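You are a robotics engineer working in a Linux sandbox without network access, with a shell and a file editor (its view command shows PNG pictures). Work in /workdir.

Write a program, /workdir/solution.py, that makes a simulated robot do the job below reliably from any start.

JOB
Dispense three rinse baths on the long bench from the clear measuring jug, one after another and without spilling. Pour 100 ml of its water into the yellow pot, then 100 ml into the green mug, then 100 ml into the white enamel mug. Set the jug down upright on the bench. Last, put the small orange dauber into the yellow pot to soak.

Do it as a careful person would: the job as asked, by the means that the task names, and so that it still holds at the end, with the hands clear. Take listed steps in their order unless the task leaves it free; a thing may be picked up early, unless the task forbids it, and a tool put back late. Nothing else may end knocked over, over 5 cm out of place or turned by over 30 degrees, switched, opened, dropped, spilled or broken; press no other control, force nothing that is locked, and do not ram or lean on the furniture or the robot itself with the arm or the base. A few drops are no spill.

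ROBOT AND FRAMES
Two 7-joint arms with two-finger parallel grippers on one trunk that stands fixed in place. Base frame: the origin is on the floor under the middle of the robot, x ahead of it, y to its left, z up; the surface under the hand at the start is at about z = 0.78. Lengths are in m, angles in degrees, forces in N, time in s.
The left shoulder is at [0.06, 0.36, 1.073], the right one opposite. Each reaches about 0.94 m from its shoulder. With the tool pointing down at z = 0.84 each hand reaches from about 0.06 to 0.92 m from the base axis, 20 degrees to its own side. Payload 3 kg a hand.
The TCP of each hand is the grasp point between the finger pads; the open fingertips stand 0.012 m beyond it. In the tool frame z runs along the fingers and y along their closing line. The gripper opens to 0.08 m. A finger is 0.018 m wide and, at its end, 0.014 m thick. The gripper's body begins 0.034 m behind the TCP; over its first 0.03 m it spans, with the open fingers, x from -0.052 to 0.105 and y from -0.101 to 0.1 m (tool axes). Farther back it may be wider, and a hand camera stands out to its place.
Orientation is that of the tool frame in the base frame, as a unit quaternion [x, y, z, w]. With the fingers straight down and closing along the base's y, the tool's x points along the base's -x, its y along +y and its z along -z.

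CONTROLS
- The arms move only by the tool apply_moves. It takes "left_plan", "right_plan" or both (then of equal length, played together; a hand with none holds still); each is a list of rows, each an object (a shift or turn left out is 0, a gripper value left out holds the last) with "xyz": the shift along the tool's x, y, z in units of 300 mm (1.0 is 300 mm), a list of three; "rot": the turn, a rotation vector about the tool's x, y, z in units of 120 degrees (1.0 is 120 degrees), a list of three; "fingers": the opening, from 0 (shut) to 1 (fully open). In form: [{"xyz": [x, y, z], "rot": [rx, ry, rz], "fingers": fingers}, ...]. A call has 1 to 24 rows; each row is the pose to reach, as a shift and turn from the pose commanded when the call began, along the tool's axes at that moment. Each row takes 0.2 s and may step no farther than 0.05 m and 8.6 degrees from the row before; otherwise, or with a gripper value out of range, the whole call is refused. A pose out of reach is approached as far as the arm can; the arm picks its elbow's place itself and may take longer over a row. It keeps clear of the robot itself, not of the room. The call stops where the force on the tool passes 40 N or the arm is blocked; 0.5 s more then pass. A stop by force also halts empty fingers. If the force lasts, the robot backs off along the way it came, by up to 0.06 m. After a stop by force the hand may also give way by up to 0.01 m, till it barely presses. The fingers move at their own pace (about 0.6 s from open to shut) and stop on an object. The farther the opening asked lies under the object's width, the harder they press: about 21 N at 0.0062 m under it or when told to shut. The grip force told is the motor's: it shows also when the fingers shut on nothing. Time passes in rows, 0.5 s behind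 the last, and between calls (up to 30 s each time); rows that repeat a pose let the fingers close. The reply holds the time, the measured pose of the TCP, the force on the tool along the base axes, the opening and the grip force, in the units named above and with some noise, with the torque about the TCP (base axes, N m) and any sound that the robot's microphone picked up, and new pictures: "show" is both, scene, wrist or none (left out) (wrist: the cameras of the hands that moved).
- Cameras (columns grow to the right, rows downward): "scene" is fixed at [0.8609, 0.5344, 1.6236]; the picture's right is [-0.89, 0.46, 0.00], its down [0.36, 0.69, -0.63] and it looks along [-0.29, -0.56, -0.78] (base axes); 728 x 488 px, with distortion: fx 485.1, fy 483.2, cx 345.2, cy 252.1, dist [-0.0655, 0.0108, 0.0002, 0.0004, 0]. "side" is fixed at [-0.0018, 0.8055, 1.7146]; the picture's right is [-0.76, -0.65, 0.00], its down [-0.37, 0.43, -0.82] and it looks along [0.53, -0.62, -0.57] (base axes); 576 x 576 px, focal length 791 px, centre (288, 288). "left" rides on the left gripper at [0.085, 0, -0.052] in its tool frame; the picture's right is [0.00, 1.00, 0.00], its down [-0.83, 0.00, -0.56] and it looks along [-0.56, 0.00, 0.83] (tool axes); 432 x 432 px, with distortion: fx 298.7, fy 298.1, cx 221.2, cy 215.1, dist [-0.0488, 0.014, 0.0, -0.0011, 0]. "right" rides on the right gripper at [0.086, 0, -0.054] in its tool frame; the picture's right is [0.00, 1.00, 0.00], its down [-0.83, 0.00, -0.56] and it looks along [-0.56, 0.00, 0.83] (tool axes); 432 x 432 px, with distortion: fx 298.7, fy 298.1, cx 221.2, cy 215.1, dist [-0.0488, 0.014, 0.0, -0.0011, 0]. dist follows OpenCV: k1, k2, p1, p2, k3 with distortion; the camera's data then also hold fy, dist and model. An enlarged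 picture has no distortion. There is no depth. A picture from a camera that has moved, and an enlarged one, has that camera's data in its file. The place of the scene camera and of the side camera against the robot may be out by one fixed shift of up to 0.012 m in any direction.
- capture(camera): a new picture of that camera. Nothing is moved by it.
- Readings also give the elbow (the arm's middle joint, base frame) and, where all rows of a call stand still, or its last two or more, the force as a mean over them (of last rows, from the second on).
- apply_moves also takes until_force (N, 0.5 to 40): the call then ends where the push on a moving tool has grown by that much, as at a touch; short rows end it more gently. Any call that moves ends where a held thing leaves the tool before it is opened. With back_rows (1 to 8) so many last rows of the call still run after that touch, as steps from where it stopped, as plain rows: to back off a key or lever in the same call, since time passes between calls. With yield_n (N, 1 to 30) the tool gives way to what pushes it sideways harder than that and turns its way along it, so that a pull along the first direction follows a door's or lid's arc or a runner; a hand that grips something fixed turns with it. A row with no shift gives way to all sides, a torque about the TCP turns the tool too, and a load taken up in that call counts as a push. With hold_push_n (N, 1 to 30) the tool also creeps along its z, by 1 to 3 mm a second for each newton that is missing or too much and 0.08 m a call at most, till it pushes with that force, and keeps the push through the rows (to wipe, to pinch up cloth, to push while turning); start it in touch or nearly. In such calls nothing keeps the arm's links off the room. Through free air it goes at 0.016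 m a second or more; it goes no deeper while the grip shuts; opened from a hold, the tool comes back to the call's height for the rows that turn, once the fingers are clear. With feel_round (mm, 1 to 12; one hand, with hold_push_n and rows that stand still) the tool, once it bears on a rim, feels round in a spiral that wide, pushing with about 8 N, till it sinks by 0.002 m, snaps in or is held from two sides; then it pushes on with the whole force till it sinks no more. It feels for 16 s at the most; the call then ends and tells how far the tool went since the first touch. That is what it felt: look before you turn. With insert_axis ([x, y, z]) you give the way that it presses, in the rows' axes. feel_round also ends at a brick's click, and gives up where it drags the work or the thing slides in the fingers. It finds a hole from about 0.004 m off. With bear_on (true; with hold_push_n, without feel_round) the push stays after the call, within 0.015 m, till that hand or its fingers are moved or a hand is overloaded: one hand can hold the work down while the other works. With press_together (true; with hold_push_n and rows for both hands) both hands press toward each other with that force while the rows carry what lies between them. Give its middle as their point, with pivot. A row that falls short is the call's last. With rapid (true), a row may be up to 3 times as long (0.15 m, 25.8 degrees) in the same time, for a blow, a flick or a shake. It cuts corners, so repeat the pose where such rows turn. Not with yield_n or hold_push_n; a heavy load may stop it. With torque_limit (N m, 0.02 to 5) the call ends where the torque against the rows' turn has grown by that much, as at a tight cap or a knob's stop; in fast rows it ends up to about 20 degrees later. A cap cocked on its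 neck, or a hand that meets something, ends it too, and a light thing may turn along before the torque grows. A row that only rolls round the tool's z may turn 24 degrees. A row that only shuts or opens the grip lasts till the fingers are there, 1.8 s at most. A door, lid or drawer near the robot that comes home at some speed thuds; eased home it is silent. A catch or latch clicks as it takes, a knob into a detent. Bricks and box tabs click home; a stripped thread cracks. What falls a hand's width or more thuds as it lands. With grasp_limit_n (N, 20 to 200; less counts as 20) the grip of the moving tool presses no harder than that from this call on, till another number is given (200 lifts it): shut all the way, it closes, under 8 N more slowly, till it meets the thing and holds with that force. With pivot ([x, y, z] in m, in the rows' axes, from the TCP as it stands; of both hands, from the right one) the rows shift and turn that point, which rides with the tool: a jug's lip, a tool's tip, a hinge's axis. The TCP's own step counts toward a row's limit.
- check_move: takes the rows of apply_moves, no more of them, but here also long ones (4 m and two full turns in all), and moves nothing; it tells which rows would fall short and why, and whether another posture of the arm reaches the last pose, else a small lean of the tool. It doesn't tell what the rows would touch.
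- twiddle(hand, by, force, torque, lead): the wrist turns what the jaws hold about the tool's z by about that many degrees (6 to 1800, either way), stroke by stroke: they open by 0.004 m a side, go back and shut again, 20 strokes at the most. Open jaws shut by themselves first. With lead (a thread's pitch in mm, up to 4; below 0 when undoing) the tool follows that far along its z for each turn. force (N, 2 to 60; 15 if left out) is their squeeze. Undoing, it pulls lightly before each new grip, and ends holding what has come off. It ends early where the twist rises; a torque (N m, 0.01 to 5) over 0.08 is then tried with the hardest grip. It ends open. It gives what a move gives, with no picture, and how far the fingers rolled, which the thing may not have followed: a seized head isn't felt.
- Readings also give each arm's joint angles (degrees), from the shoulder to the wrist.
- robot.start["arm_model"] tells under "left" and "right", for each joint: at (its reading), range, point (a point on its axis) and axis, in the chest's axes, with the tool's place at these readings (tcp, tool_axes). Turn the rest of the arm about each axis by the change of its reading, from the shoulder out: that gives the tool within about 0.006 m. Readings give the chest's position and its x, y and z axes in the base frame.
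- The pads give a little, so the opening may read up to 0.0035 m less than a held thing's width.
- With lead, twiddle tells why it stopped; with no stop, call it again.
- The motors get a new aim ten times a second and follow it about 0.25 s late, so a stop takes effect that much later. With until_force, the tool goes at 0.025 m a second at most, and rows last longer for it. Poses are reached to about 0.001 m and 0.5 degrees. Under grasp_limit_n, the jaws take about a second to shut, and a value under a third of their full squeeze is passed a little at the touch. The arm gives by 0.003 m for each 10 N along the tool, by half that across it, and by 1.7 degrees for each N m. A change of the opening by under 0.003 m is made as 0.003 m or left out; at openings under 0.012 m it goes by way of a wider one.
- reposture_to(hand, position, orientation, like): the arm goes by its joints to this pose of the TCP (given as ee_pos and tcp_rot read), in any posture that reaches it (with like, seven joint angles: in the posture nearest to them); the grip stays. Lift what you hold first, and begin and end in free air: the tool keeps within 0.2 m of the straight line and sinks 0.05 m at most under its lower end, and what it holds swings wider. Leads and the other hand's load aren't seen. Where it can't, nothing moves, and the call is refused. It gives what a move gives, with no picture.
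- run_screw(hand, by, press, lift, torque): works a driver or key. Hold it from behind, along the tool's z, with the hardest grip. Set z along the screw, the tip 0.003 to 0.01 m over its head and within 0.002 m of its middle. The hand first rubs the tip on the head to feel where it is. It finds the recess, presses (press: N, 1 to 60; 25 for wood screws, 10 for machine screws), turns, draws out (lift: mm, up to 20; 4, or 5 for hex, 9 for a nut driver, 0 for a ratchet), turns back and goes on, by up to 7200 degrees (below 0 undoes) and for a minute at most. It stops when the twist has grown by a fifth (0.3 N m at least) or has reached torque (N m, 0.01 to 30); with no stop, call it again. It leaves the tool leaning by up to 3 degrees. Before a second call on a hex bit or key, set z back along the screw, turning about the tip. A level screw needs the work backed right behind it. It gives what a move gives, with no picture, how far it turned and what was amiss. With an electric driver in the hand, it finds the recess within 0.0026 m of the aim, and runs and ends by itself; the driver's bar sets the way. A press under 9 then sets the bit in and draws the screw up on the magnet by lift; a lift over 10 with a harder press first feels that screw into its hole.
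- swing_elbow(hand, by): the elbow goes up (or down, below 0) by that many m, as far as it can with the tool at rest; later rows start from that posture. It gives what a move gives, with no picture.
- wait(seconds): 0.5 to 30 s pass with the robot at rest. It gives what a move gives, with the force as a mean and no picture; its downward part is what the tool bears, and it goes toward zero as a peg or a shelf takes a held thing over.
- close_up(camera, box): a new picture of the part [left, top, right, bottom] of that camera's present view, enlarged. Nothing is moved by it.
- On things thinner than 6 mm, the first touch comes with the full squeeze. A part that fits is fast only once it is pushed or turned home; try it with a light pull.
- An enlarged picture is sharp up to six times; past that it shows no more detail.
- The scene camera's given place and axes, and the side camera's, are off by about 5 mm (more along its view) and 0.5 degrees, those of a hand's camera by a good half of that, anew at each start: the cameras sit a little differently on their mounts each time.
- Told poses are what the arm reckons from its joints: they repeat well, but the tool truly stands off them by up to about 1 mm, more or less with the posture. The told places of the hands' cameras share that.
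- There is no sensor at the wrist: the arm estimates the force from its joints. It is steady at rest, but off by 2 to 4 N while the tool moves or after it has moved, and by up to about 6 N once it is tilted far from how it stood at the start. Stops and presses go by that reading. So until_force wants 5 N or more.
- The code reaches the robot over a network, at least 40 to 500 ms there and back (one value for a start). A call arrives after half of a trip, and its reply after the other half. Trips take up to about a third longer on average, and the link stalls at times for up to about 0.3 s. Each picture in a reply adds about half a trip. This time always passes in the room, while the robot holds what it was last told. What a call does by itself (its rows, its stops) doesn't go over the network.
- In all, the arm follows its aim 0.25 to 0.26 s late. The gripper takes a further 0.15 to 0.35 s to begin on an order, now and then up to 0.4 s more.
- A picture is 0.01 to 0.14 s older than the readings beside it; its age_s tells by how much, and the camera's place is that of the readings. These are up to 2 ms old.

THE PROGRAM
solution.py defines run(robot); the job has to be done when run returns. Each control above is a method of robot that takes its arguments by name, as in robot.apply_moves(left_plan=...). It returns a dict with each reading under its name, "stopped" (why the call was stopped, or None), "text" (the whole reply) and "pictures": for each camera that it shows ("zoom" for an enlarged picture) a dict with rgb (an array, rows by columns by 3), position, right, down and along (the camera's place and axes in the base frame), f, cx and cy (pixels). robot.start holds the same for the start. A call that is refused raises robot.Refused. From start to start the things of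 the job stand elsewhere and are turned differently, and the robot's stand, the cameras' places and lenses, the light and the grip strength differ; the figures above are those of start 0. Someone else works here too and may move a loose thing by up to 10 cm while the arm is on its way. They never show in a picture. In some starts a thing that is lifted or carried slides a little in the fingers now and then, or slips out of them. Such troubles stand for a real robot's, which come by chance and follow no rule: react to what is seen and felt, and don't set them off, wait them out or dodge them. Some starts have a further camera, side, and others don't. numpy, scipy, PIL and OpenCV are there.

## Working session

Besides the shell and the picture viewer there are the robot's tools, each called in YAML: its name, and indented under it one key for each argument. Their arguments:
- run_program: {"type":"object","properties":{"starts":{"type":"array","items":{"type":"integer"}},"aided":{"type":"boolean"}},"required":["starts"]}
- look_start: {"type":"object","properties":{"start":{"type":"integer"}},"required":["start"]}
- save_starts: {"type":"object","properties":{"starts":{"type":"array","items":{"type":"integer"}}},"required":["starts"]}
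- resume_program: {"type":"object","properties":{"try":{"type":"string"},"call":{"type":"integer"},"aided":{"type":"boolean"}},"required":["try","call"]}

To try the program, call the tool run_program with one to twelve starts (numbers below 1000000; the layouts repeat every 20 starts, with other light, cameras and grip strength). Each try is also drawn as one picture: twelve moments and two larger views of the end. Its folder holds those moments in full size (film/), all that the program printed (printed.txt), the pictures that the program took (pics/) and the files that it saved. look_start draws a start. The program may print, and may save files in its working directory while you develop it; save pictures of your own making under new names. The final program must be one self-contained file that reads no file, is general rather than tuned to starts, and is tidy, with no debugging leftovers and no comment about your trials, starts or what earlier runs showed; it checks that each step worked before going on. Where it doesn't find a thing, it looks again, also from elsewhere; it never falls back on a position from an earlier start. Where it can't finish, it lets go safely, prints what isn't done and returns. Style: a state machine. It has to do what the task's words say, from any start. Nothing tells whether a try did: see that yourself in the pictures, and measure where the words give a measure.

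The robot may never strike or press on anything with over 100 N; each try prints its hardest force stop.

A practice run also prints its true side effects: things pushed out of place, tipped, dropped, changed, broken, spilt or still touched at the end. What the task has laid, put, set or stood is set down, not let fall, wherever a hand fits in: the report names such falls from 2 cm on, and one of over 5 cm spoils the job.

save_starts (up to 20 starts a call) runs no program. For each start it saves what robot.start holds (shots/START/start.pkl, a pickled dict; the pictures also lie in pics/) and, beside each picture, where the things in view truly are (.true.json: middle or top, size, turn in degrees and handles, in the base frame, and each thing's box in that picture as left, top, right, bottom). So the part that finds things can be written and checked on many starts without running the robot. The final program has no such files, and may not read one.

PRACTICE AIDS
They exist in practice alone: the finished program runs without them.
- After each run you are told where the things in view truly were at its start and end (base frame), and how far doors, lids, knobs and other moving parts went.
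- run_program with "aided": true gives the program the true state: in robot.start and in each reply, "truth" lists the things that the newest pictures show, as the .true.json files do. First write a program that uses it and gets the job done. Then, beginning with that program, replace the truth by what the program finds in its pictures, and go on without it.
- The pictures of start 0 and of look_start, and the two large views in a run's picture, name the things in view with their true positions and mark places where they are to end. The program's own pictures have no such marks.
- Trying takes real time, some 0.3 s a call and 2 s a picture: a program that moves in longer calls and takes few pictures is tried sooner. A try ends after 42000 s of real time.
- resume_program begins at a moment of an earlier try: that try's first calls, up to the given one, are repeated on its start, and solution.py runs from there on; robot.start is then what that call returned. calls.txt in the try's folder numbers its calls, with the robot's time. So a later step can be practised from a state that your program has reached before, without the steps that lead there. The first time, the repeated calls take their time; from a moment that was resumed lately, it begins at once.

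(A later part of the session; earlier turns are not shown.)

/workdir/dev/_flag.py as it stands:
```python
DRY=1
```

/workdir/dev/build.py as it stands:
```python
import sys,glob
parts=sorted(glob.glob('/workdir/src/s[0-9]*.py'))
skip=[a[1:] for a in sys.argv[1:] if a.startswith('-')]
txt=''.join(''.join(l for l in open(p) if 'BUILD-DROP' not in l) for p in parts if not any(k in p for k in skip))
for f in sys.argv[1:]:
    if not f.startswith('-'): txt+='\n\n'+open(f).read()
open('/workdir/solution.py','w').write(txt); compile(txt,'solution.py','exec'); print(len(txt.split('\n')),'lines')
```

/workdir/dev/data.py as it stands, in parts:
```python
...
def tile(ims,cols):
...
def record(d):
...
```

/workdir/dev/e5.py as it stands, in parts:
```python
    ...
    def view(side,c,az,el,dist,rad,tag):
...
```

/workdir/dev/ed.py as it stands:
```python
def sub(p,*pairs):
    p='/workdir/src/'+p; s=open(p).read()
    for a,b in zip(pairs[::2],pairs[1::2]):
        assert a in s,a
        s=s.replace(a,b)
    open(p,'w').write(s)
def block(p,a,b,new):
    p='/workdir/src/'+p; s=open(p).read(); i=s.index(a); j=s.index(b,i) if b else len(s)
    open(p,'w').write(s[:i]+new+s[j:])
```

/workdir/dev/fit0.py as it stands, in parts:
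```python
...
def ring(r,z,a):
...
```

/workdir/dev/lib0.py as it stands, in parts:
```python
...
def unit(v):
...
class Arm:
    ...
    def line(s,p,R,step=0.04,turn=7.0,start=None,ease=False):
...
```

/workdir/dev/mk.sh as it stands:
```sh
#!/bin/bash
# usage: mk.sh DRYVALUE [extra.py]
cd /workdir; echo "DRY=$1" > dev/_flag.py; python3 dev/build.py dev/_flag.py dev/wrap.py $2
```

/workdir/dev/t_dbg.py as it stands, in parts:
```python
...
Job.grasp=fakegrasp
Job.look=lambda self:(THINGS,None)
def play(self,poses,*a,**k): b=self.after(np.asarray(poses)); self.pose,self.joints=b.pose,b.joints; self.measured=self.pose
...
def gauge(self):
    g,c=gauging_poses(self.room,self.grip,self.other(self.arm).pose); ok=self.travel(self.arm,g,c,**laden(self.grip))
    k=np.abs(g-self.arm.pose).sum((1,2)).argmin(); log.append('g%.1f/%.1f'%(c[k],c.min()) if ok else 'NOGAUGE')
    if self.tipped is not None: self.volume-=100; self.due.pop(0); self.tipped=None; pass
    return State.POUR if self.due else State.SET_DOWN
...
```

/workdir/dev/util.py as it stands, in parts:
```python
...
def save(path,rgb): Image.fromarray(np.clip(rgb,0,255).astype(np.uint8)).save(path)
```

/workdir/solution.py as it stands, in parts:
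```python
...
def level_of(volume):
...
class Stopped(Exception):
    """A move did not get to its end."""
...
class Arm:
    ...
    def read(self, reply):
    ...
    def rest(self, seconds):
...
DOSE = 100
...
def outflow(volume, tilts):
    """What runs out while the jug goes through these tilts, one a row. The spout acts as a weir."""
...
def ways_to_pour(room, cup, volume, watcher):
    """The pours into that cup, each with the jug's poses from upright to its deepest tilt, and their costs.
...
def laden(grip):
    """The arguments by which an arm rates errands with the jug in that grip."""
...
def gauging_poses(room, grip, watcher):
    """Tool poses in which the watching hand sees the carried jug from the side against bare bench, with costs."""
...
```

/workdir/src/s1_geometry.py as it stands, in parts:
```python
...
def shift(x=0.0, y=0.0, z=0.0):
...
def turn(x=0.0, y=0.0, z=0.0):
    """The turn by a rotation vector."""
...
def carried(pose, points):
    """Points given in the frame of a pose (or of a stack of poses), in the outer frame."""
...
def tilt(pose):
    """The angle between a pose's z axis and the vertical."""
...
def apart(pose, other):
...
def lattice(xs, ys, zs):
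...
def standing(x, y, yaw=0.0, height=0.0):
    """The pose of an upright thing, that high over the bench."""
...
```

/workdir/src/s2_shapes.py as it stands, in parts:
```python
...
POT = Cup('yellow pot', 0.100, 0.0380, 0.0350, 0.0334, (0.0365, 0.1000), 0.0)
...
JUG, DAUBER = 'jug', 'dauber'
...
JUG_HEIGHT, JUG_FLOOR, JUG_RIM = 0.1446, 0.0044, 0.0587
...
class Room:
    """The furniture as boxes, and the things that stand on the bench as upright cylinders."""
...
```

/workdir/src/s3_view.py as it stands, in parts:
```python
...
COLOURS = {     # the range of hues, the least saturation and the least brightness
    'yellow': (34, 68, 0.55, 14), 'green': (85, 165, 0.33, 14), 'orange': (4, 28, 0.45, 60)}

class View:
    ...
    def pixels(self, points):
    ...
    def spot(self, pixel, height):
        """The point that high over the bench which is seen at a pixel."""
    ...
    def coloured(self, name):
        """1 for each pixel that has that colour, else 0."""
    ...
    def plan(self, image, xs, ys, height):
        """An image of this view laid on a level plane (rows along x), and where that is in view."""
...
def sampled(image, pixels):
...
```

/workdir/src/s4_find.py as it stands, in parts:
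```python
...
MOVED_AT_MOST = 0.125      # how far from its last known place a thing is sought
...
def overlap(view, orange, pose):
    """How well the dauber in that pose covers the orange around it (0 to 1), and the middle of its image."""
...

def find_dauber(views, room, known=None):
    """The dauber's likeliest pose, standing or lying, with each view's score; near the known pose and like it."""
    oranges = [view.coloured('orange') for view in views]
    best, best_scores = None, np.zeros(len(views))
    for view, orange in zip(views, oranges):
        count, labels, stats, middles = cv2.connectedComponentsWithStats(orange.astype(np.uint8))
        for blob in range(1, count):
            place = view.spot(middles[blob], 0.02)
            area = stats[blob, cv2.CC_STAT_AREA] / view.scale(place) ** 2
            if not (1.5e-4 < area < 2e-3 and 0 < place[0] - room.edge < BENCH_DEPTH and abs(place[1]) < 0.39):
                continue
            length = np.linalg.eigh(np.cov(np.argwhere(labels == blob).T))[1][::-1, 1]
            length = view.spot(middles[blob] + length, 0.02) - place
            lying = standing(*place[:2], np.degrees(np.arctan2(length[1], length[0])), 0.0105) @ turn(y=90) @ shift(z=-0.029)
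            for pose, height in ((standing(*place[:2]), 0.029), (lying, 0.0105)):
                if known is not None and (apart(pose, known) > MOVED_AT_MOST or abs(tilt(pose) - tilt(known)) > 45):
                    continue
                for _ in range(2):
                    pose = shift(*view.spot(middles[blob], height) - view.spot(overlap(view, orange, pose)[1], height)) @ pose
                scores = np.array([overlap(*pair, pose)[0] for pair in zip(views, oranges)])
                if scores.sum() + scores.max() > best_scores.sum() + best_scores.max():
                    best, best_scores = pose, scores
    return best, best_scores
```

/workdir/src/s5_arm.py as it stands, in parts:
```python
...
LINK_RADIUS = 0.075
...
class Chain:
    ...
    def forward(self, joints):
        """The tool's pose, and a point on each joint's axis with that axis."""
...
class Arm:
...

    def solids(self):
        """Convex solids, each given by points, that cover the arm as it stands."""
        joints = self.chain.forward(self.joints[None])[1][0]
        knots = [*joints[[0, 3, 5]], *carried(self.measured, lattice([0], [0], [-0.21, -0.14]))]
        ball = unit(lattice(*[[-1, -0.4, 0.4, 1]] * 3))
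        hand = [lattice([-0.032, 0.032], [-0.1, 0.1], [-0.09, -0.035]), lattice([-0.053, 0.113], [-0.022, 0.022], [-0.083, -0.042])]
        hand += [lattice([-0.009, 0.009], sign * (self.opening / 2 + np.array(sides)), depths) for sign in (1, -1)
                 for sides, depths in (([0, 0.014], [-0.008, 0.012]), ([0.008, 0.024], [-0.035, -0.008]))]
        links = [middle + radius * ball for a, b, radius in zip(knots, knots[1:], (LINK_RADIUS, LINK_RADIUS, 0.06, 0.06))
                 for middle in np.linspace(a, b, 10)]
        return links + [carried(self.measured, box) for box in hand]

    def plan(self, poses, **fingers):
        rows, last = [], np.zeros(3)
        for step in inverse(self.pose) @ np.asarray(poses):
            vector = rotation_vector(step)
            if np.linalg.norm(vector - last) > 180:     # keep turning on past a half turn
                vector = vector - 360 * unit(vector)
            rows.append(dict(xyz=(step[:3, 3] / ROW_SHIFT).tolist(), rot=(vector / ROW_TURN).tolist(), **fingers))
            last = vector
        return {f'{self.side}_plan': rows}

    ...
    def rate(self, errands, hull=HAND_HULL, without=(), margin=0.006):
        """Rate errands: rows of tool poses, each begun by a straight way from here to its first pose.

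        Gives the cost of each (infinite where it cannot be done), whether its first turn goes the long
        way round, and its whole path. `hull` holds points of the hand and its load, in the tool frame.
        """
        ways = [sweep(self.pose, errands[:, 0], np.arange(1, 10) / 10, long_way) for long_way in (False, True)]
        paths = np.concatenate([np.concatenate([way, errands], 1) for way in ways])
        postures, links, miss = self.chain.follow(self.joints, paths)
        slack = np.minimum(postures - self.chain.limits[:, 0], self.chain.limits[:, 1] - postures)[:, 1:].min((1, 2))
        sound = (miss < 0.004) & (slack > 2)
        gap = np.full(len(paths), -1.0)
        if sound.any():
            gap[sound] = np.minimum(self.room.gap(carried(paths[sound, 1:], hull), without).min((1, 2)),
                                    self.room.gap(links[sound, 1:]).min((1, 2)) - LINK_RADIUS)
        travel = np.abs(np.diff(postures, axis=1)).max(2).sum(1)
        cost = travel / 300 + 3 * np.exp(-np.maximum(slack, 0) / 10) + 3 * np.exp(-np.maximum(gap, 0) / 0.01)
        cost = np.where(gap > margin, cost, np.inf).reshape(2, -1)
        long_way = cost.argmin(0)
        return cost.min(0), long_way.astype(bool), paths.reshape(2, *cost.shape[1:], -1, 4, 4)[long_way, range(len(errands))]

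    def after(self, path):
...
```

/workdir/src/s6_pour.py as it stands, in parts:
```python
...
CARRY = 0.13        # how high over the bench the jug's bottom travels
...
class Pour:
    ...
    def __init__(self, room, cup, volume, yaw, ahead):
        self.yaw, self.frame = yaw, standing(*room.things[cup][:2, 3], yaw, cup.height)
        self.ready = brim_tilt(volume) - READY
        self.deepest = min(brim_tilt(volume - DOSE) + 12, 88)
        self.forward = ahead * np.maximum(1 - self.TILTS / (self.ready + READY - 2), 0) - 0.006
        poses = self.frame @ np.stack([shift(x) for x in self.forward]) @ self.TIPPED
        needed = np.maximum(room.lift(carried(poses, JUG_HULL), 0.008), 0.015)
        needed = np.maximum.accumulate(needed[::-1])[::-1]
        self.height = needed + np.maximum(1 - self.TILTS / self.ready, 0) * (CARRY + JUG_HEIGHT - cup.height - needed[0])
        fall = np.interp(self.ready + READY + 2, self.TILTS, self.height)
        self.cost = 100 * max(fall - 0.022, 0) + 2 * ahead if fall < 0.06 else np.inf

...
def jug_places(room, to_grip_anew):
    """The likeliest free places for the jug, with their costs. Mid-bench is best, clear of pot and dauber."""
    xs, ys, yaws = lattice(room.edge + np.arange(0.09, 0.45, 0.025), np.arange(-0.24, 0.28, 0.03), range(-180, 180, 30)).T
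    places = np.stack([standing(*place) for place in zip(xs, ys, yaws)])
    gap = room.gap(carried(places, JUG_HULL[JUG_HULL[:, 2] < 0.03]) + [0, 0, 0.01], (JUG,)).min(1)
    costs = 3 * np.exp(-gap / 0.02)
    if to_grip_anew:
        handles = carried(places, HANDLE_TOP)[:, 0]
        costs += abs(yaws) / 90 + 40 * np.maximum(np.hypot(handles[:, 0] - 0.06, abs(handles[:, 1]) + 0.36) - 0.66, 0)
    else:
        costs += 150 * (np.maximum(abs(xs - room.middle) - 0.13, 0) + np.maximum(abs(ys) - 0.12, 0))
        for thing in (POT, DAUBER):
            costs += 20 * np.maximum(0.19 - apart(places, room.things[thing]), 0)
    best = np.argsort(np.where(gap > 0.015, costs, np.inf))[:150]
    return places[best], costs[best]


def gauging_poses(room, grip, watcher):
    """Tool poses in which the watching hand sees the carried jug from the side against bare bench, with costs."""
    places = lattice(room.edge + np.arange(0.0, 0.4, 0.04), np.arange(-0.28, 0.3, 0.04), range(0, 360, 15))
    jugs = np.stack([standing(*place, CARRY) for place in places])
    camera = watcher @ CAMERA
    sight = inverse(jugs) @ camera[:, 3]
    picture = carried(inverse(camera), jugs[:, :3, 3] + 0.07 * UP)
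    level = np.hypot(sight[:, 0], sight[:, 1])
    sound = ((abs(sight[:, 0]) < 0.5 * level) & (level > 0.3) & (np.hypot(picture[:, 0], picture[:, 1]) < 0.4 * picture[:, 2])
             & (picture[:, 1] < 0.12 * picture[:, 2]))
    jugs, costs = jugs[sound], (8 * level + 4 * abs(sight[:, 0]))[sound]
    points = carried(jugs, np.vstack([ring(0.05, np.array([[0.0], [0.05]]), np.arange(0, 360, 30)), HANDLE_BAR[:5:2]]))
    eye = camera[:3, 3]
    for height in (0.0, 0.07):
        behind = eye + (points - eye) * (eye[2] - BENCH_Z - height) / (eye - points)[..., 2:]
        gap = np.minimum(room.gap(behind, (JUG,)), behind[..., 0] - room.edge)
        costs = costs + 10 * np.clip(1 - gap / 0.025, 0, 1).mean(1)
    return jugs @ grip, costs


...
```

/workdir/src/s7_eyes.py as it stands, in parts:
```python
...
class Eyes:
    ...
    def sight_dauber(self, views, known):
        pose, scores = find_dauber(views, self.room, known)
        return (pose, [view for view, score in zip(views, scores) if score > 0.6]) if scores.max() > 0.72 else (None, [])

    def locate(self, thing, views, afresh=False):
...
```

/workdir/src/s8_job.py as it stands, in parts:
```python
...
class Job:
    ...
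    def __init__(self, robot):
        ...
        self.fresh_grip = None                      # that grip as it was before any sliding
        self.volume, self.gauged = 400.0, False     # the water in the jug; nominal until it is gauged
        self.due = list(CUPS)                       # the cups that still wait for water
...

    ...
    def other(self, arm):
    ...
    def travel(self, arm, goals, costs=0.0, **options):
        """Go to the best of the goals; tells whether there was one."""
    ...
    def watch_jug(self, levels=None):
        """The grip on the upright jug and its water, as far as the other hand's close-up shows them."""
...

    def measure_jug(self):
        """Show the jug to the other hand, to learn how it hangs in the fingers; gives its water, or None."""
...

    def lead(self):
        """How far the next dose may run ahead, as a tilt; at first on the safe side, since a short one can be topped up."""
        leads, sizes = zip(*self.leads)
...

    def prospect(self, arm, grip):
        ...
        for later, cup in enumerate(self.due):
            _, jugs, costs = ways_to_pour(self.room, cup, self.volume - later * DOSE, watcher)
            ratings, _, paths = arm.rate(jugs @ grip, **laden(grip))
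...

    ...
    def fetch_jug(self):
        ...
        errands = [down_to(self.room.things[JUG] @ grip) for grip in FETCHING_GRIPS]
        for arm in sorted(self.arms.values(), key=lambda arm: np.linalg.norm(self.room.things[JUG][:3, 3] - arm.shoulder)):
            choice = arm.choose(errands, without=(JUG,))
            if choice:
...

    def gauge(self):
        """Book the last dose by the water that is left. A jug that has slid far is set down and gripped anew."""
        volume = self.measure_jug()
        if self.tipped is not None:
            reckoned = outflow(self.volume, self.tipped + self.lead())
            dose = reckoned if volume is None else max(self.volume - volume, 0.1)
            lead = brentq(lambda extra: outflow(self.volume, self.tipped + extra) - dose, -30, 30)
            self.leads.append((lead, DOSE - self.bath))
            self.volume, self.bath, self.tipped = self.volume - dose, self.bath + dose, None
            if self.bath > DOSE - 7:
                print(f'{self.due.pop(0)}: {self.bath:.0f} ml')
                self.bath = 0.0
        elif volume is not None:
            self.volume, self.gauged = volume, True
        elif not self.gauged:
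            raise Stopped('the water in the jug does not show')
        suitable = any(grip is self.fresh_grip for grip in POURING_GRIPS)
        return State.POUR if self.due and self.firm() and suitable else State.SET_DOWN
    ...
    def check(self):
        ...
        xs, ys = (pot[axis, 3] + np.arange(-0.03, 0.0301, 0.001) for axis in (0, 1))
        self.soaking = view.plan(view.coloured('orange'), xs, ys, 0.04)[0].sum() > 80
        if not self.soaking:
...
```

```bash
cd /workdir; bash dev/mk.sh 1 dev/x_lay.py
```

```text
1654 lines
```

run_program:
  starts: [0,3,7,12,14]
  aided: true

```text
start 0: the program ran to its end; ended at 307 s after 169 calls; force stops 0; side effects: none; picture: runs/022_start0/film.png
truly, at the start (base frame, m): measuring jug middle [0.768, 0.113, 0.852], turned -80.0 degrees; yellow pot middle [0.719, -0.147, 0.83], turned 74.0 degrees; mug middle [0.507, 0.027, 0.827], turned -19.0 degrees; enamel mug middle [0.572, 0.166, 0.82], turned 1.0 degrees; long bench top top [0.66, 0.05, 0.78], turned -180.0 degrees; mask dauber middle [0.639, -0.093, 0.807], turned -153.0 degrees
truly, at the end (base frame, m): measuring jug middle [0.768, 0.113, 0.852], turned -80.0 degrees; yellow pot middle [0.719, -0.147, 0.83], turned 73.0 degrees; mug middle [0.507, 0.027, 0.827], turned -19.0 degrees; enamel mug middle [0.572, 0.166, 0.82], turned 1.0 degrees; long bench top top [0.66, 0.05, 0.78], turned -180.0 degrees; mask dauber middle [0.719, -0.146, 0.795], turned 179.0 degrees
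TAKE_DAUBER: stopped in row 9 (right hand): the held thing left the tool; the commanded pose is now the measured one
CHECK: the dauber does not show in the pot
SURVEY: cannot find the dauber
Not done: soaking the dauber

start 3: the program ran to its end; ended at 238 s after 135 calls; force stops 0; side effects: none; picture: runs/022_start3/film.png
truly, at the start (base frame, m): measuring jug middle [0.724, 0.238, 0.852], turned 15.0 degrees; yellow pot middle [0.68, -0.04, 0.83], turned -2.0 degrees; mug middle [0.45, -0.107, 0.827], turned 166.0 degrees; enamel mug middle [0.463, 0.24, 0.82], turned -141.0 degrees; long bench top top [0.61, 0.05, 0.78], turned -180.0 degrees; mask dauber middle [0.723, 0.054, 0.807], turned -32.0 degrees
truly, at the end (base frame, m): measuring jug middle [0.724, 0.238, 0.852], turned 15.0 degrees; yellow pot middle [0.68, -0.04, 0.83], turned -2.0 degrees; mug middle [0.45, -0.107, 0.827], turned 166.0 degrees; enamel mug middle [0.463, 0.24, 0.82], turned -141.0 degrees; long bench top top [0.61, 0.05, 0.78], turned -180.0 degrees; mask dauber middle [0.68, -0.041, 0.795], turned -156.0 degrees
CHECK: the dauber does not show in the pot
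SURVEY: cannot find the dauber
Not done: soaking the dauber

start 7: the program ran to its end; ended at 661 s after 302 calls; force stops 0; side effects: none; picture: runs/022_start7/film.png
truly, at the start (base frame, m): measuring jug middle [0.78, -0.026, 0.852], turned -137.0 degrees; yellow pot middle [0.569, -0.182, 0.83], turned -106.0 degrees; mug middle [0.568, 0.027, 0.827], turned 68.0 degrees; enamel mug middle [0.58, 0.207, 0.82], turned -76.0 degrees; long bench top top [0.66, 0.05, 0.78], turned -180.0 degrees; mask dauber middle [0.622, -0.078, 0.807], turned -51.0 degrees; power board middle [0.74, -0.48, 0.813], turned -87.0 degrees
truly, at the end (base frame, m): measuring jug middle [0.78, -0.026, 0.852], turned -137.0 degrees; yellow pot middle [0.569, -0.182, 0.83], turned -106.0 degrees; mug middle [0.568, 0.027, 0.827], turned 68.0 degrees; enamel mug middle [0.58, 0.207, 0.82], turned -76.0 degrees; long bench top top [0.66, 0.05, 0.78], turned -180.0 degrees; mask dauber middle [0.524, -0.075, 0.791], turned -90.0 degrees
TAKE_DAUBER: things have moved near the dauber
TAKE_DAUBER: things have moved near the dauber
TAKE_DAUBER: things have moved near the dauber
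TAKE_DAUBER: things have moved near the dauber
TAKE_DAUBER: things have moved near the dauber
TAKE_DAUBER: things have moved near the dauber
TAKE_DAUBER: things have moved near the dauber
TAKE_DAUBER: things have moved near the dauber
TAKE_DAUBER: things have moved near the dauber
TAKE_DAUBER: things have moved near the dauber
Not done: soaking the dauber

start 12: the program ran to its end; ended at 467 s after 234 calls; force stops 0; side effects: none; picture: runs/022_start12/film.png
truly, at the start (base frame, m): measuring jug middle [0.853, 0.205, 0.852], turned 49.0 degrees; yellow pot middle [0.77, -0.049, 0.83], turned 150.0 degrees; mug middle [0.575, -0.093, 0.827], turned 67.0 degrees; enamel mug middle [0.678, 0.139, 0.82], turned -104.0 degrees; long bench top top [0.71, 0.0, 0.78], turned 180.0 degrees; mask dauber middle [0.614, -0.201, 0.807], turned 77.0 degrees
truly, at the end (base frame, m): measuring jug middle [0.853, 0.205, 0.852], turned 49.0 degrees; yellow pot middle [0.775, -0.044, 0.83], turned 148.0 degrees; mug middle [0.575, -0.093, 0.827], turned 67.0 degrees; enamel mug middle [0.678, 0.139, 0.82], turned -104.0 degrees; long bench top top [0.71, 0.0, 0.78], turned 180.0 degrees; mask dauber middle [0.776, -0.045, 0.795], turned 140.0 degrees
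TAKE_DAUBER: things have moved near the dauber
TAKE_DAUBER: things have moved near the dauber
TAKE_DAUBER: things have moved near the dauber
TAKE_DAUBER: things have moved near the dauber
CHECK: the dauber does not show in the pot
SURVEY: cannot find the dauber
Not done: soaking the dauber

start 14: the program ran to its end; ended at 683 s after 300 calls; force stops 0; side effects: none; picture: runs/022_start14/film.png
truly, at the start (base frame, m): measuring jug middle [0.781, 0.196, 0.852], turned -137.0 degrees; yellow pot middle [0.626, -0.167, 0.83], turned 130.0 degrees; mug middle [0.681, -0.029, 0.827], turned -1.0 degrees; enamel mug middle [0.572, 0.168, 0.82], turned 30.0 degrees; long bench top top [0.66, 0.05, 0.78], turned -180.0 degrees; mask dauber middle [0.767, -0.153, 0.807], turned -161.0 degrees
truly, at the end (base frame, m): measuring jug middle [0.781, 0.196, 0.852], turned -137.0 degrees; yellow pot middle [0.626, -0.167, 0.83], turned 130.0 degrees; mug middle [0.681, -0.029, 0.827], turned -1.0 degrees; enamel mug middle [0.572, 0.168, 0.82], turned 30.0 degrees; long bench top top [0.66, 0.05, 0.78], turned -180.0 degrees; mask dauber middle [0.763, -0.158, 0.791], turned -158.0 degrees
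TAKE_DAUBER: things have moved near the dauber
TAKE_DAUBER: things have moved near the dauber
TAKE_DAUBER: things have moved near the dauber
TAKE_DAUBER: things have moved near the dauber
TAKE_DAUBER: things have moved near the dauber
TAKE_DAUBER: things have moved near the dauber
TAKE_DAUBER: things have moved near the dauber
TAKE_DAUBER: things have moved near the dauber
TAKE_DAUBER: things have moved near the dauber
TAKE_DAUBER: things have moved near the dauber
Not done: soaking the dauber
```

```bash
cd /workdir/dev; cat > t_chk.py <<'EOF'
from data import *
from s8_job import *
ims=[]
for d in sorted(glob.glob('../runs/%s_start*'%sys.argv[1])):
    P,_=record(d); C=[r for r in P if r['state']=='check']
    if not C: continue
    r=C[-1]; v=r['view'](); pot=r['things'][POT]; c=v.pixels(pot[None,:3,3]+[0,0,0.05])[0].astype(int)
    xs, ys = (pot[axis, 3] + np.arange(-0.03, 0.0301, 0.001) for axis in (0, 1))
    crop=v.rgb[c[1]-55:c[1]+55,c[0]-55:c[0]+55]; h=cv2.cvtColor(cv2.GaussianBlur(crop.astype(np.float32),(0,0),0.7),cv2.COLOR_RGB2HSV)
    m=(h[...,0]<28)&(h[...,1]>0.45); print(d[-8:],v.plan(v.coloured('orange'), xs, ys, 0.04)[0].sum(),m.sum(),np.percentile(h[m],[5,50,95],axis=0).round(1).T.tolist() if m.any() else '')
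    ims.append(cv2.resize(crop,None,fx=3,fy=3,interpolation=cv2.INTER_CUBIC))
save('m.png',tile(ims,6))
EOF
python3 t_chk.py 022; grep -E "SLID|left the tool|look" ../runs/022_start0/log.txt | cut -c1-140 | head -20;  grep -E "SLID|TRUTH" ../runs/022_start12/log.txt | cut -c1-180
```

```text
2_start0 0.0 639 [[13.8, 16.7, 25.6], [0.9, 1.0, 1.0], [30.7, 43.4, 55.2]]
_start12 0.0 715 [[11.0, 14.7, 26.1], [0.8, 0.9, 1.0], [28.4, 40.5, 52.8]]
2_start3 25.276367 753 [[11.7, 16.4, 26.5], [0.8, 0.9, 1.0], [21.2, 45.4, 58.6]]
[22 48s] look r z 0.981 o 0.0541 yel:1 gre:1 ena:0 jug:2 dau:1
[26 52s] look r z 0.891 o 0.0541 yel:2 gre:1 ena:0 jug:2 dau:1
[35 78s] SLID mask dauber [-5.7  0.1 23.4] -> [18.  -4.2 34. ] tilt 91 z [0.774, 0.808] o 0.0403
[62 134s] look r z 0.947 o 0.0541 yel:2 gre:2 ena:0 jug:1 dau:32
[66 137s] look r z 0.857 o 0.0541 yel:2 gre:2 ena:0 jug:1 dau:32
[70 148s] apply_moves real 14 robot 2.1 stopped in row 9 (right hand): the held thing left the tool; the commanded pose is now the 
[70 148s] !! Stopped stopped in row 9 (right hand): the held thing left the tool; the commanded pose is now the measured one
[71 149s] SLID mask dauber [-29.5  13.1  61.3] -> [-30.2  19.3  60.7] tilt 91 z [0.774, 0.808] o 0.0201
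[96 204s] look r z 0.947 o 0.0541 yel:2 gre:2 ena:1 jug:2 dau:32
[100 208s] look r z 0.857 o 0.0541 yel:0 gre:2 ena:1 jug:2 dau:32
[109 228s] look r z 0.988 o 0.0218 yel:1 gre:2 ena:1 jug:2
[113 231s] look r z 0.943 o 0.0218 yel:1 gre:2 ena:1 jug:2
[116 240s] SLID mask dauber [ 6.7  0.1 13.8] -> [16.5  0.7 71.7] tilt 91 z [0.778, 0.812] o 0.0264
[123 248s] look r z 1.047 o 0.0267 yel:1 gre:2 ena:1 jug:2 dau?:112
[34 83s] SLID mask dauber [ 3.6 -0.1 24.1] -> [ 3.5  0.8 28.5] tilt 39 z [0.927, 0.99] o 0.0199
[36 87s] SLID mask dauber [ 3.5  0.8 28.5] -> [-21.3   2.5  32.9] tilt 91 z [0.774, 0.808] o 0.0398
[179 390s] TRUTH-MOVED yellow pot [0.77, -0.049, 0.83] 150.0 -> [0.775, -0.044, 0.83] 149.0 tilt 0 tcp dist [[0.75, 0.75], [0.08, 0.04]]
[180 392s] SLID mask dauber [ 3.7 -0.1  6.1] -> [-39.5   1.3  69.2] tilt 91 z [0.778, 0.812] o 0.0266
```

View /workdir/dev/m.png

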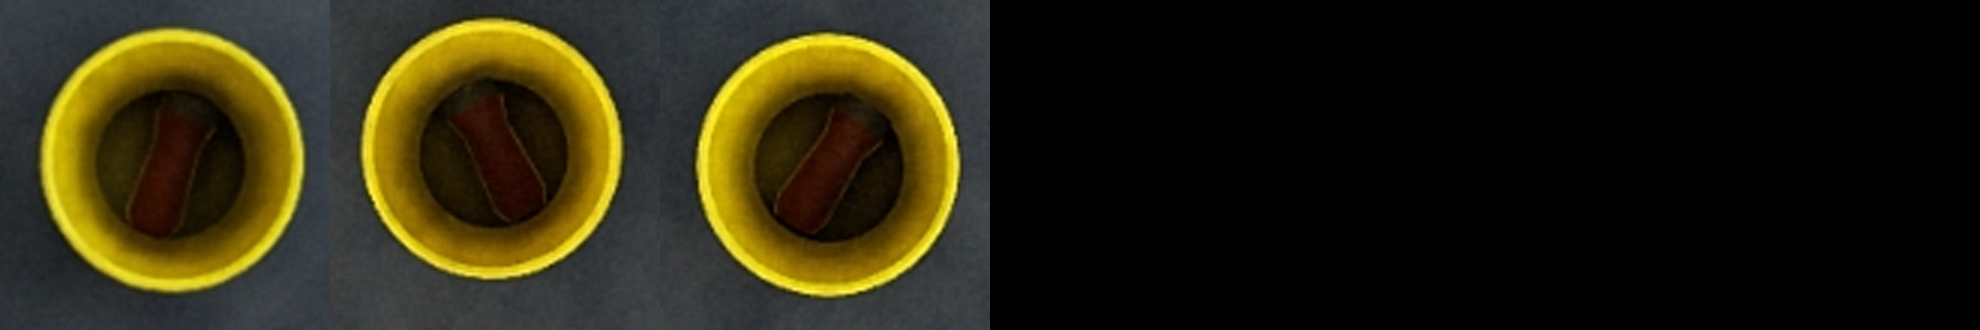

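```bash
cd /workdir/dev; cat > e9.py <<'EOF'
from ed import *
sub('s3_view.py',"'orange': (4, 28, 0.45, 60)}","'orange': (4, 28, 0.45, 60),\n    'shaded orange': (4, 26, 0.45, 14)}")
sub('s8_job.py',"view.plan(view.coloured('orange'), xs, ys, 0.04)","view.plan(view.coloured('shaded orange'), xs, ys, 0.04)")
sub('s4_find.py','''            length = np.linalg.eigh(np.cov(np.argwhere(labels == blob).T))[1][::-1, 1]
            length = view.spot(middles[blob] + length, 0.02) - place
            lying = standing(*place[:2], np.degrees(np.arctan2(length[1], length[0])), 0.0105) @ turn(y=90) @ shift(z=-0.029)
            for pose, height in ((standing(*place[:2]), 0.029), (lying, 0.0105)):
                if known is not None and (apart(pose, known) > MOVED_AT_MOST or abs(tilt(pose) - tilt(known)) > 45):
''','''            for pose, height in ((standing(*place[:2]), 0.029), (lying_along(view, labels == blob), 0.0105)):
                if known is not None and (apart(pose, known) > MOVED_AT_MOST or pose[:3, 2] @ known[:3, 2] < 0.7):
''','''def find_dauber(''','''def lying_along(view, blob):
    """The pose of a dauber that lies along an orange blob, with its white foot at the brighter end."""
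    pixels = np.argwhere(blob)[:, ::-1]
    middle = view.spot(pixels.mean(0), 0.0105)
    x, y, _ = view.spot(pixels.mean(0) + np.linalg.eigh(np.cov(pixels.T))[1][:, 1], 0.0105) - middle
    poses = np.stack([shift(*middle) @ turn(z=np.degrees(np.arctan2(y, x)) + flip) @ turn(y=90) @ shift(z=-0.029)
                      for flip in (0, 180)])
    feet = carried(poses, lattice([-0.008], [-0.004, 0, 0.004], [0, 0.002, 0.004]))
    return poses[sampled(view.tone, view.pixels(feet)).sum((1, 2)).argmax()]


def find_dauber(''')
EOF
python3 e9.py; cat > t_lie.py <<'EOF'
from data import *
from s8_job import *
np.set_printoptions(suppress=True,linewidth=200,precision=2)
for d in sorted(glob.glob('../runs/022_start*')):
    P,_=record(d); line=[]; ref=None
    for r in P[8:70]:
        t=r['truth']['mask dauber']
        if t['tilt']<80 or r['held'] or r['state'] in('check','soak') or t['centre'][2]>0.793: continue
        room=Room(r['edge']); pose,sc=find_dauber([r['view']()],room)
        if pose is None or sc.max()<0.72: line.append('-'); continue
        line.append('%s%.0f'%('S' if tilt(pose)<45 else 'L' if pose[:2,2]@ring(1,0,t['yaw']-90)[0,:2]>0.7 else 'l',1000*np.linalg.norm(carried(pose,np.array([[0,0,0.0265]]))[0,:2]-t['centre'][:2])))
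    print(d[-8:],*line[:36])
EOF
python3 t_lie.py
```

```text
2_start0 l4 l3 - l3 - l2 L4 L4 L4 L3 - L3
_start12 - l3 - l2 - l4 - l2 - l3 - l2 - l4 - l2 - l3 - l5 - -
_start14 S3 l2 - l2 S3 l3 - l2 S3 l3 - l2 S3 l3 - l2 S3 l3 - l2 S3 l3 - l2 S3 l3 - l2 S3 l3 - l2 S3 l3 - l2
2_start3 L2 L4 L2 L3 - L3
2_start7 L5 L3 L3 L1 L4 L3 L3 L1 L4 L3 L3 L0 L4 L4 L2 L0 L5 L4 L3 L0 L4 L3 L3 L1 L4 L4 L3 L0 L4 L3 L3 L0 L4 L3 L3 L0
```

```bash
cd /workdir/dev; cat > e9.py <<'EOF'
from ed import *
block('s8_job.py','    def measure_jug(self):','    def lead(','''    def measure_jug(self, expected):
        """Show the jug to the other hand, to learn how it hangs in the fingers; gives its water, or None.

        A reading that is far from the expected one has to be borne out from another place.
        """
        arm, readings = self.arm, []
        goals, costs = gauging_poses(self.room, self.grip, self.other(arm).pose)
        least, most = (max(self.volume - 2 * DOSE, 20), self.volume + 15) if self.volume else (200, 700)
        for _ in range(4):
            self.travel(arm, goals, costs, **laden(self.grip))
            arm.rest(1.5)
            grip, volume = self.watch_jug(np.arange(level_of(least), level_of(most), 0.0003))
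            self.grip = self.grip if grip is None else grip
            if volume is not None:
                readings.append(volume)
                alike = [reading for reading in readings if abs(reading - volume) < 8]
                if abs(volume - expected) < 20 or len(alike) > 1:
                    return np.mean(alike)
            costs = costs + 10 * (apart(goals, arm.pose) < 0.07)
        return None

''')
block('s8_job.py','    def gauge(self):','        suitable = ','''    def gauge(self):
        """Book the last dose by the water that is left. A jug that has slid far is set down and gripped anew."""
        reckoned = self.volume - (0 if self.tipped is None else outflow(self.volume, self.tipped + self.lead()))
        volume = self.measure_jug(reckoned) or reckoned
        if not volume:
            raise Stopped('the water in the jug does not show')
        if self.tipped is not None:
            dose = max(self.volume - volume, 0.1)
            lead = brentq(lambda extra: outflow(self.volume, self.tipped + extra) - dose, -30, 30)
            self.leads.append((lead, DOSE - self.bath))
            self.bath += dose
            if self.bath > DOSE - 7:
                print(f'{self.due.pop(0)}: {self.bath:.0f} ml')
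                self.bath = 0.0
        self.volume, self.tipped = volume, None
''')
sub('s8_job.py',"self.volume, self.gauged = 400.0, False     # the water in the jug; nominal until it is gauged","self.volume = 0.0                           # the water in the jug, once it is gauged",
"ways_to_pour(self.room, cup, self.volume - later * DOSE, watcher)","ways_to_pour(self.room, cup, (self.volume or 4 * DOSE) - later * DOSE, watcher)")
EOF
python3 e9.py; cd ..; python3 dev/build.py; awk 'length>120{print FILENAME": "FNR": "length}' src/*.py; python3 - <<'EOF'
import ast,re,collections
s=open('/workdir/solution.py').read(); t=ast.parse(s); words=collections.Counter(re.findall(r'\w+',s))
names=set()
for n in ast.walk(t):
    if isinstance(n,(ast.FunctionDef,ast.ClassDef)): names.add(n.name)
    if isinstance(n,ast.Name) and isinstance(n.ctx,ast.Store): names.add(n.id)
    if isinstance(n,ast.Attribute) and isinstance(n.ctx,ast.Store): names.add(n.attr)
    if isinstance(n,ast.alias): names.add(n.asname or n.name)
print([n for n in names if words[n]<2])
EOF
grep -n "gauged" src/*.py dev/wrap.py
```

```text
1545 lines
src/s4_find.py: 257: 126
src/s5_arm.py: 101: 132
src/s5_arm.py: 104: 121
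src/s5_arm.py: 182: 125
src/s6_pour.py: 49: 121
src/s6_pour.py: 100: 122
src/s6_pour.py: 123: 126
src/s7_eyes.py: 68: 121
src/s8_job.py: 158: 124
src/s8_job.py: 217: 123
['check', 'take_jug', 'survey', '__str__', 'set_down', 'fetch_jug', 'gauge', 'give_up', 'take_dauber', 'recover']
src/s8_job.py:33:        self.volume = 0.0                           # the water in the jug, once it is gauged
src/s8_job.py:36:        self.tipped = None                          # the tilts of a dose that is not yet gauged
```

```bash
cd /workdir/dev; cat > e9.py <<'EOF'
from ed import *
sub('s4_find.py','''                    pose = shift(*view.spot(middles[blob], height) - view.spot(overlap(view, orange, pose)[1], height)) @ pose
''','''                    drawn = overlap(view, orange, pose)[1]
                    pose = shift(*view.spot(middles[blob], height) - view.spot(drawn, height)) @ pose
''')
block('s5_arm.py','    def solids(self):','    def plan(','''    def solids(self):
        """Convex solids, each given by points, that cover the arm as it stands."""
        joints = self.chain.forward(self.joints[None])[1][0]
        knots = [*joints[[0, 3, 5]], *carried(self.measured, lattice([0], [0], [-0.21, -0.14]))]
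        ball, radii = unit(lattice(*[[-1, -0.4, 0.4, 1]] * 3)), (LINK_RADIUS, LINK_RADIUS, 0.06, 0.06)
        links = [middle + radius * ball for a, b, radius in zip(knots, knots[1:], radii)
                 for middle in np.linspace(a, b, 10)]
        hand = [lattice([-0.032, 0.032], [-0.1, 0.1], [-0.09, -0.035]),
                lattice([-0.053, 0.113], [-0.022, 0.022], [-0.083, -0.042])]
        hand += [lattice([-0.009, 0.009], sign * (self.opening / 2 + np.array(sides)), depths) for sign in (1, -1)
                 for sides, depths in (([0, 0.014], [-0.008, 0.012]), ([0.008, 0.024], [-0.035, -0.008]))]
        return links + [carried(self.measured, box) for box in hand]

''')
sub('s5_arm.py','''        return cost.min(0), long_way.astype(bool), paths.reshape(2, *cost.shape[1:], -1, 4, 4)[long_way, range(len(errands))]
''','''        return cost.min(0), long_way.astype(bool), paths[long_way * len(errands) + np.arange(len(errands))]
''')
sub('s6_pour.py','''        self.height = needed + np.maximum(1 - self.TILTS / self.ready, 0) * (CARRY + JUG_HEIGHT - cup.height - needed[0])
''','''        descent = CARRY + JUG_HEIGHT - cup.height - needed[0]
        self.height = needed + descent * np.maximum(1 - self.TILTS / self.ready, 0)
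''','''    xs, ys, yaws = lattice(room.edge + np.arange(0.09, 0.45, 0.025), np.arange(-0.24, 0.28, 0.03), range(-180, 180, 30)).T
''','''    xs, ys, yaws = lattice(room.edge + np.arange(0.09, 0.45, 0.025), np.arange(-0.24, 0.28, 0.03),
                           range(-180, 180, 30)).T
''','''    sound = ((abs(sight[:, 0]) < 0.5 * level) & (level > 0.3) & (np.hypot(picture[:, 0], picture[:, 1]) < 0.4 * picture[:, 2])
             & (picture[:, 1] < 0.12 * picture[:, 2]))
''','''    in_view = (np.hypot(picture[:, 0], picture[:, 1]) < 0.4 * picture[:, 2]) & (picture[:, 1] < 0.12 * picture[:, 2])
    sound = in_view & (abs(sight[:, 0]) < 0.5 * level) & (level > 0.3)
''')
sub('s7_eyes.py','''        return (pose, [view for view, score in zip(views, scores) if score > 0.6]) if scores.max() > 0.72 else (None, [])
''','''        if scores.max() < 0.72:
            return None, []
        return pose, [view for view, score in zip(views, scores) if score > 0.6]
''')
sub('s8_job.py','''"""How far the next dose may run ahead, as a tilt; at first on the safe side, since a short one can be topped up."""''',
'''"""How far the next dose may run ahead, as a tilt. It starts out high: a short dose can be topped up."""''',
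'''        for arm in sorted(self.arms.values(), key=lambda arm: np.linalg.norm(self.room.things[JUG][:3, 3] - arm.shoulder)):
''','''        place = self.room.things[JUG][:3, 3]
        for arm in sorted(self.arms.values(), key=lambda arm: np.linalg.norm(place - arm.shoulder)):
''')
EOF
python3 e9.py; sed -i 's/Job.look=lambda self:(THINGS,None)/Job.look=lambda self:THINGS; Job.follow_slide=lambda self:True/; s/    if self.tipped is not None: self.volume-=100/    self.volume=self.volume or 400\n    if self.tipped is not None: self.volume-=100/' t_dbg.py; SS="0 2 10" python3 t_dbg.py; cd ..; bash dev/mk.sh 0
```

```text
0 l:jug156 g3.8/3.6 g3.8/3.6 g3.8/3.6 g3.8/3.6 down(0.77 0.06 0) r:dauber[lean17 z0.051 gap0.019] drop 0.027 t5
2 r:jug60 down(0.65 -0.03 -29) r:jug156 g5.0/3.4 g5.0/3.4 g5.0/3.4 g5.0/3.4 down(0.78 -0.12 29) r:dauber[lean0 z0.051 gap0.041] drop 0.027 t7
10 l:jug156 g4.7/3.8 g4.7/3.8 g4.7/3.8 g4.7/3.8 down(0.76 0.12 -29) l:dauber[lean0 z0.051 gap0.004] drop 0.027 t4
1656 lines
```

run_program:
  starts: [60,61,62,63,64,65,66,67,68,69,70,71]
  aided: true

```text
start 60: the program ran to its end; ended at 891 s after 464 calls; force stops 0; side effects: measuring jug was let fall 4 cm into its place; picture: runs/023_start60/film.png
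truly, at the start (base frame, m): measuring jug middle [0.768, 0.113, 0.852], turned -80.0 degrees; yellow pot middle [0.719, -0.147, 0.83], turned 74.0 degrees; mug middle [0.507, 0.027, 0.827], turned -19.0 degrees; enamel mug middle [0.572, 0.166, 0.82], turned 1.0 degrees; long bench top top [0.66, 0.05, 0.78], turned -180.0 degrees; mask dauber middle [0.639, -0.093, 0.807], turned -153.0 degrees
truly, at the end (base frame, m): measuring jug middle [0.757, 0.06, 0.852], turned 178.0 degrees; yellow pot middle [0.719, -0.146, 0.83], turned 73.0 degrees; mug middle [0.507, 0.027, 0.827], turned -19.0 degrees; enamel mug middle [0.574, 0.165, 0.82], turned 4.0 degrees; long bench top top [0.66, 0.05, 0.78], turned -180.0 degrees; mask dauber middle [0.714, -0.145, 0.816], turned 173.0 degrees
TAKE_JUG: stopped in row 11 (left hand): the held thing left the tool; the commanded pose is now the measured one
yellow pot: 101 ml
green mug: 122 ml
enamel mug: 118 ml

start 61: the simulator could not run this start; take another

start 62: the program ran to its end; ended at 445 s after 265 calls; force stops 0; side effects: none; picture: runs/023_start62/film.png
truly, at the start (base frame, m): measuring jug middle [0.83, -0.098, 0.852], turned -13.0 degrees; yellow pot middle [0.582, -0.29, 0.83], turned -175.0 degrees; mug middle [0.694, 0.084, 0.827], turned -3.0 degrees; enamel mug middle [0.511, 0.071, 0.82], turned -64.0 degrees; long bench top top [0.66, 0.0, 0.78], turned -180.0 degrees; mask dauber middle [0.577, -0.098, 0.807], turned -80.0 degrees
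truly, at the end (base frame, m): measuring jug middle [0.769, -0.127, 0.852], turned -150.0 degrees; yellow pot middle [0.582, -0.289, 0.83], turned -175.0 degrees; mug middle [0.694, 0.084, 0.827], turned -3.0 degrees; enamel mug middle [0.511, 0.071, 0.82], turned -64.0 degrees; long bench top top [0.66, 0.0, 0.78], turned -180.0 degrees; mask dauber middle [0.548, -0.071, 0.791], turned -138.0 degrees
FETCH_JUG: the jug slid in the fingers
yellow pot: 115 ml
green mug: 100 ml
enamel mug: 93 ml
TAKE_DAUBER: stopped in row 13 (right hand): the held thing left the tool; the commanded pose is now the measured one
SURVEY: cannot find the yellow pot
Not done: soaking the dauber

start 63: the program ran to its end; ended at 287 s after 163 calls; force stops 0; side effects: none; picture: runs/023_start63/film.png
truly, at the start (base frame, m): measuring jug middle [0.724, 0.238, 0.852], turned 15.0 degrees; yellow pot middle [0.68, -0.04, 0.83], turned -2.0 degrees; mug middle [0.45, -0.107, 0.827], turned 166.0 degrees; enamel mug middle [0.463, 0.24, 0.82], turned -141.0 degrees; long bench top top [0.61, 0.05, 0.78], turned -180.0 degrees; mask dauber middle [0.723, 0.054, 0.807], turned -32.0 degrees
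truly, at the end (base frame, m): measuring jug middle [0.518, 0.061, 0.852], turned 1.0 degrees; yellow pot middle [0.679, -0.04, 0.83], turned -2.0 degrees; mug middle [0.45, -0.107, 0.827], turned 166.0 degrees; enamel mug middle [0.463, 0.24, 0.82], turned -141.0 degrees; long bench top top [0.61, 0.05, 0.78], turned -180.0 degrees; mask dauber middle [0.676, -0.043, 0.819], turned -84.0 degrees
yellow pot: 106 ml
green mug: 98 ml
enamel mug: 99 ml

start 64: the simulator could not run this start; take another

start 65: the program ran to its end; ended at 418 s after 245 calls; force stops 0; side effects: none; picture: runs/023_start65/film.png
truly, at the start (base frame, m): measuring jug middle [0.59, 0.037, 0.852], turned -99.0 degrees; yellow pot middle [0.372, -0.16, 0.83], turned -143.0 degrees; mug middle [0.417, -0.024, 0.827], turned 64.0 degrees; enamel mug middle [0.334, 0.167, 0.82], turned -166.0 degrees; long bench top top [0.46, 0.05, 0.78], turned -180.0 degrees; mask dauber middle [0.623, -0.094, 0.807], turned -103.0 degrees; power board middle [0.54, -0.48, 0.813], turned -87.0 degrees
truly, at the end (base frame, m): measuring jug middle [0.572, 0.133, 0.852], turned 120.0 degrees; yellow pot middle [0.368, -0.16, 0.83], turned -141.0 degrees; mug middle [0.417, -0.024, 0.827], turned 64.0 degrees; enamel mug middle [0.334, 0.167, 0.82], turned -166.0 degrees; long bench top top [0.46, 0.05, 0.78], turned -180.0 degrees; mask dauber middle [0.37, -0.158, 0.818], turned -147.0 degrees
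yellow pot: 101 ml
green mug: 111 ml
enamel mug: 99 ml

start 66: the simulator could not run this start; take another

start 67: the simulator could not run this start; take another

start 68: the simulator could not run this start; take another

start 69: the simulator could not run this start; take another

start 70: the simulator could not run this start; take another

start 71: the program ran to its end; ended at 355 s after 194 calls; force stops 0; side effects: none; picture: runs/023_start71/film.png
truly, at the start (base frame, m): measuring jug middle [0.832, -0.061, 0.852], turned 68.0 degrees; yellow pot middle [0.595, -0.242, 0.83], turned -31.0 degrees; mug middle [0.517, 0.078, 0.827], turned 113.0 degrees; enamel mug middle [0.536, 0.232, 0.82], turned 171.0 degrees; long bench top top [0.66, 0.05, 0.78], turned -180.0 degrees; mask dauber middle [0.695, -0.128, 0.807], turned 157.0 degrees
truly, at the end (base frame, m): measuring jug middle [0.732, 0.053, 0.852], turned -149.0 degrees; yellow pot middle [0.593, -0.242, 0.83], turned -31.0 degrees; mug middle [0.517, 0.079, 0.827], turned 114.0 degrees; enamel mug middle [0.535, 0.234, 0.82], turned 171.0 degrees; long bench top top [0.66, 0.05, 0.78], turned -180.0 degrees; mask dauber middle [0.59, -0.241, 0.818], turned 122.0 degrees
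yellow pot: 107 ml
green mug: 97 ml
enamel mug: 99 ml
```

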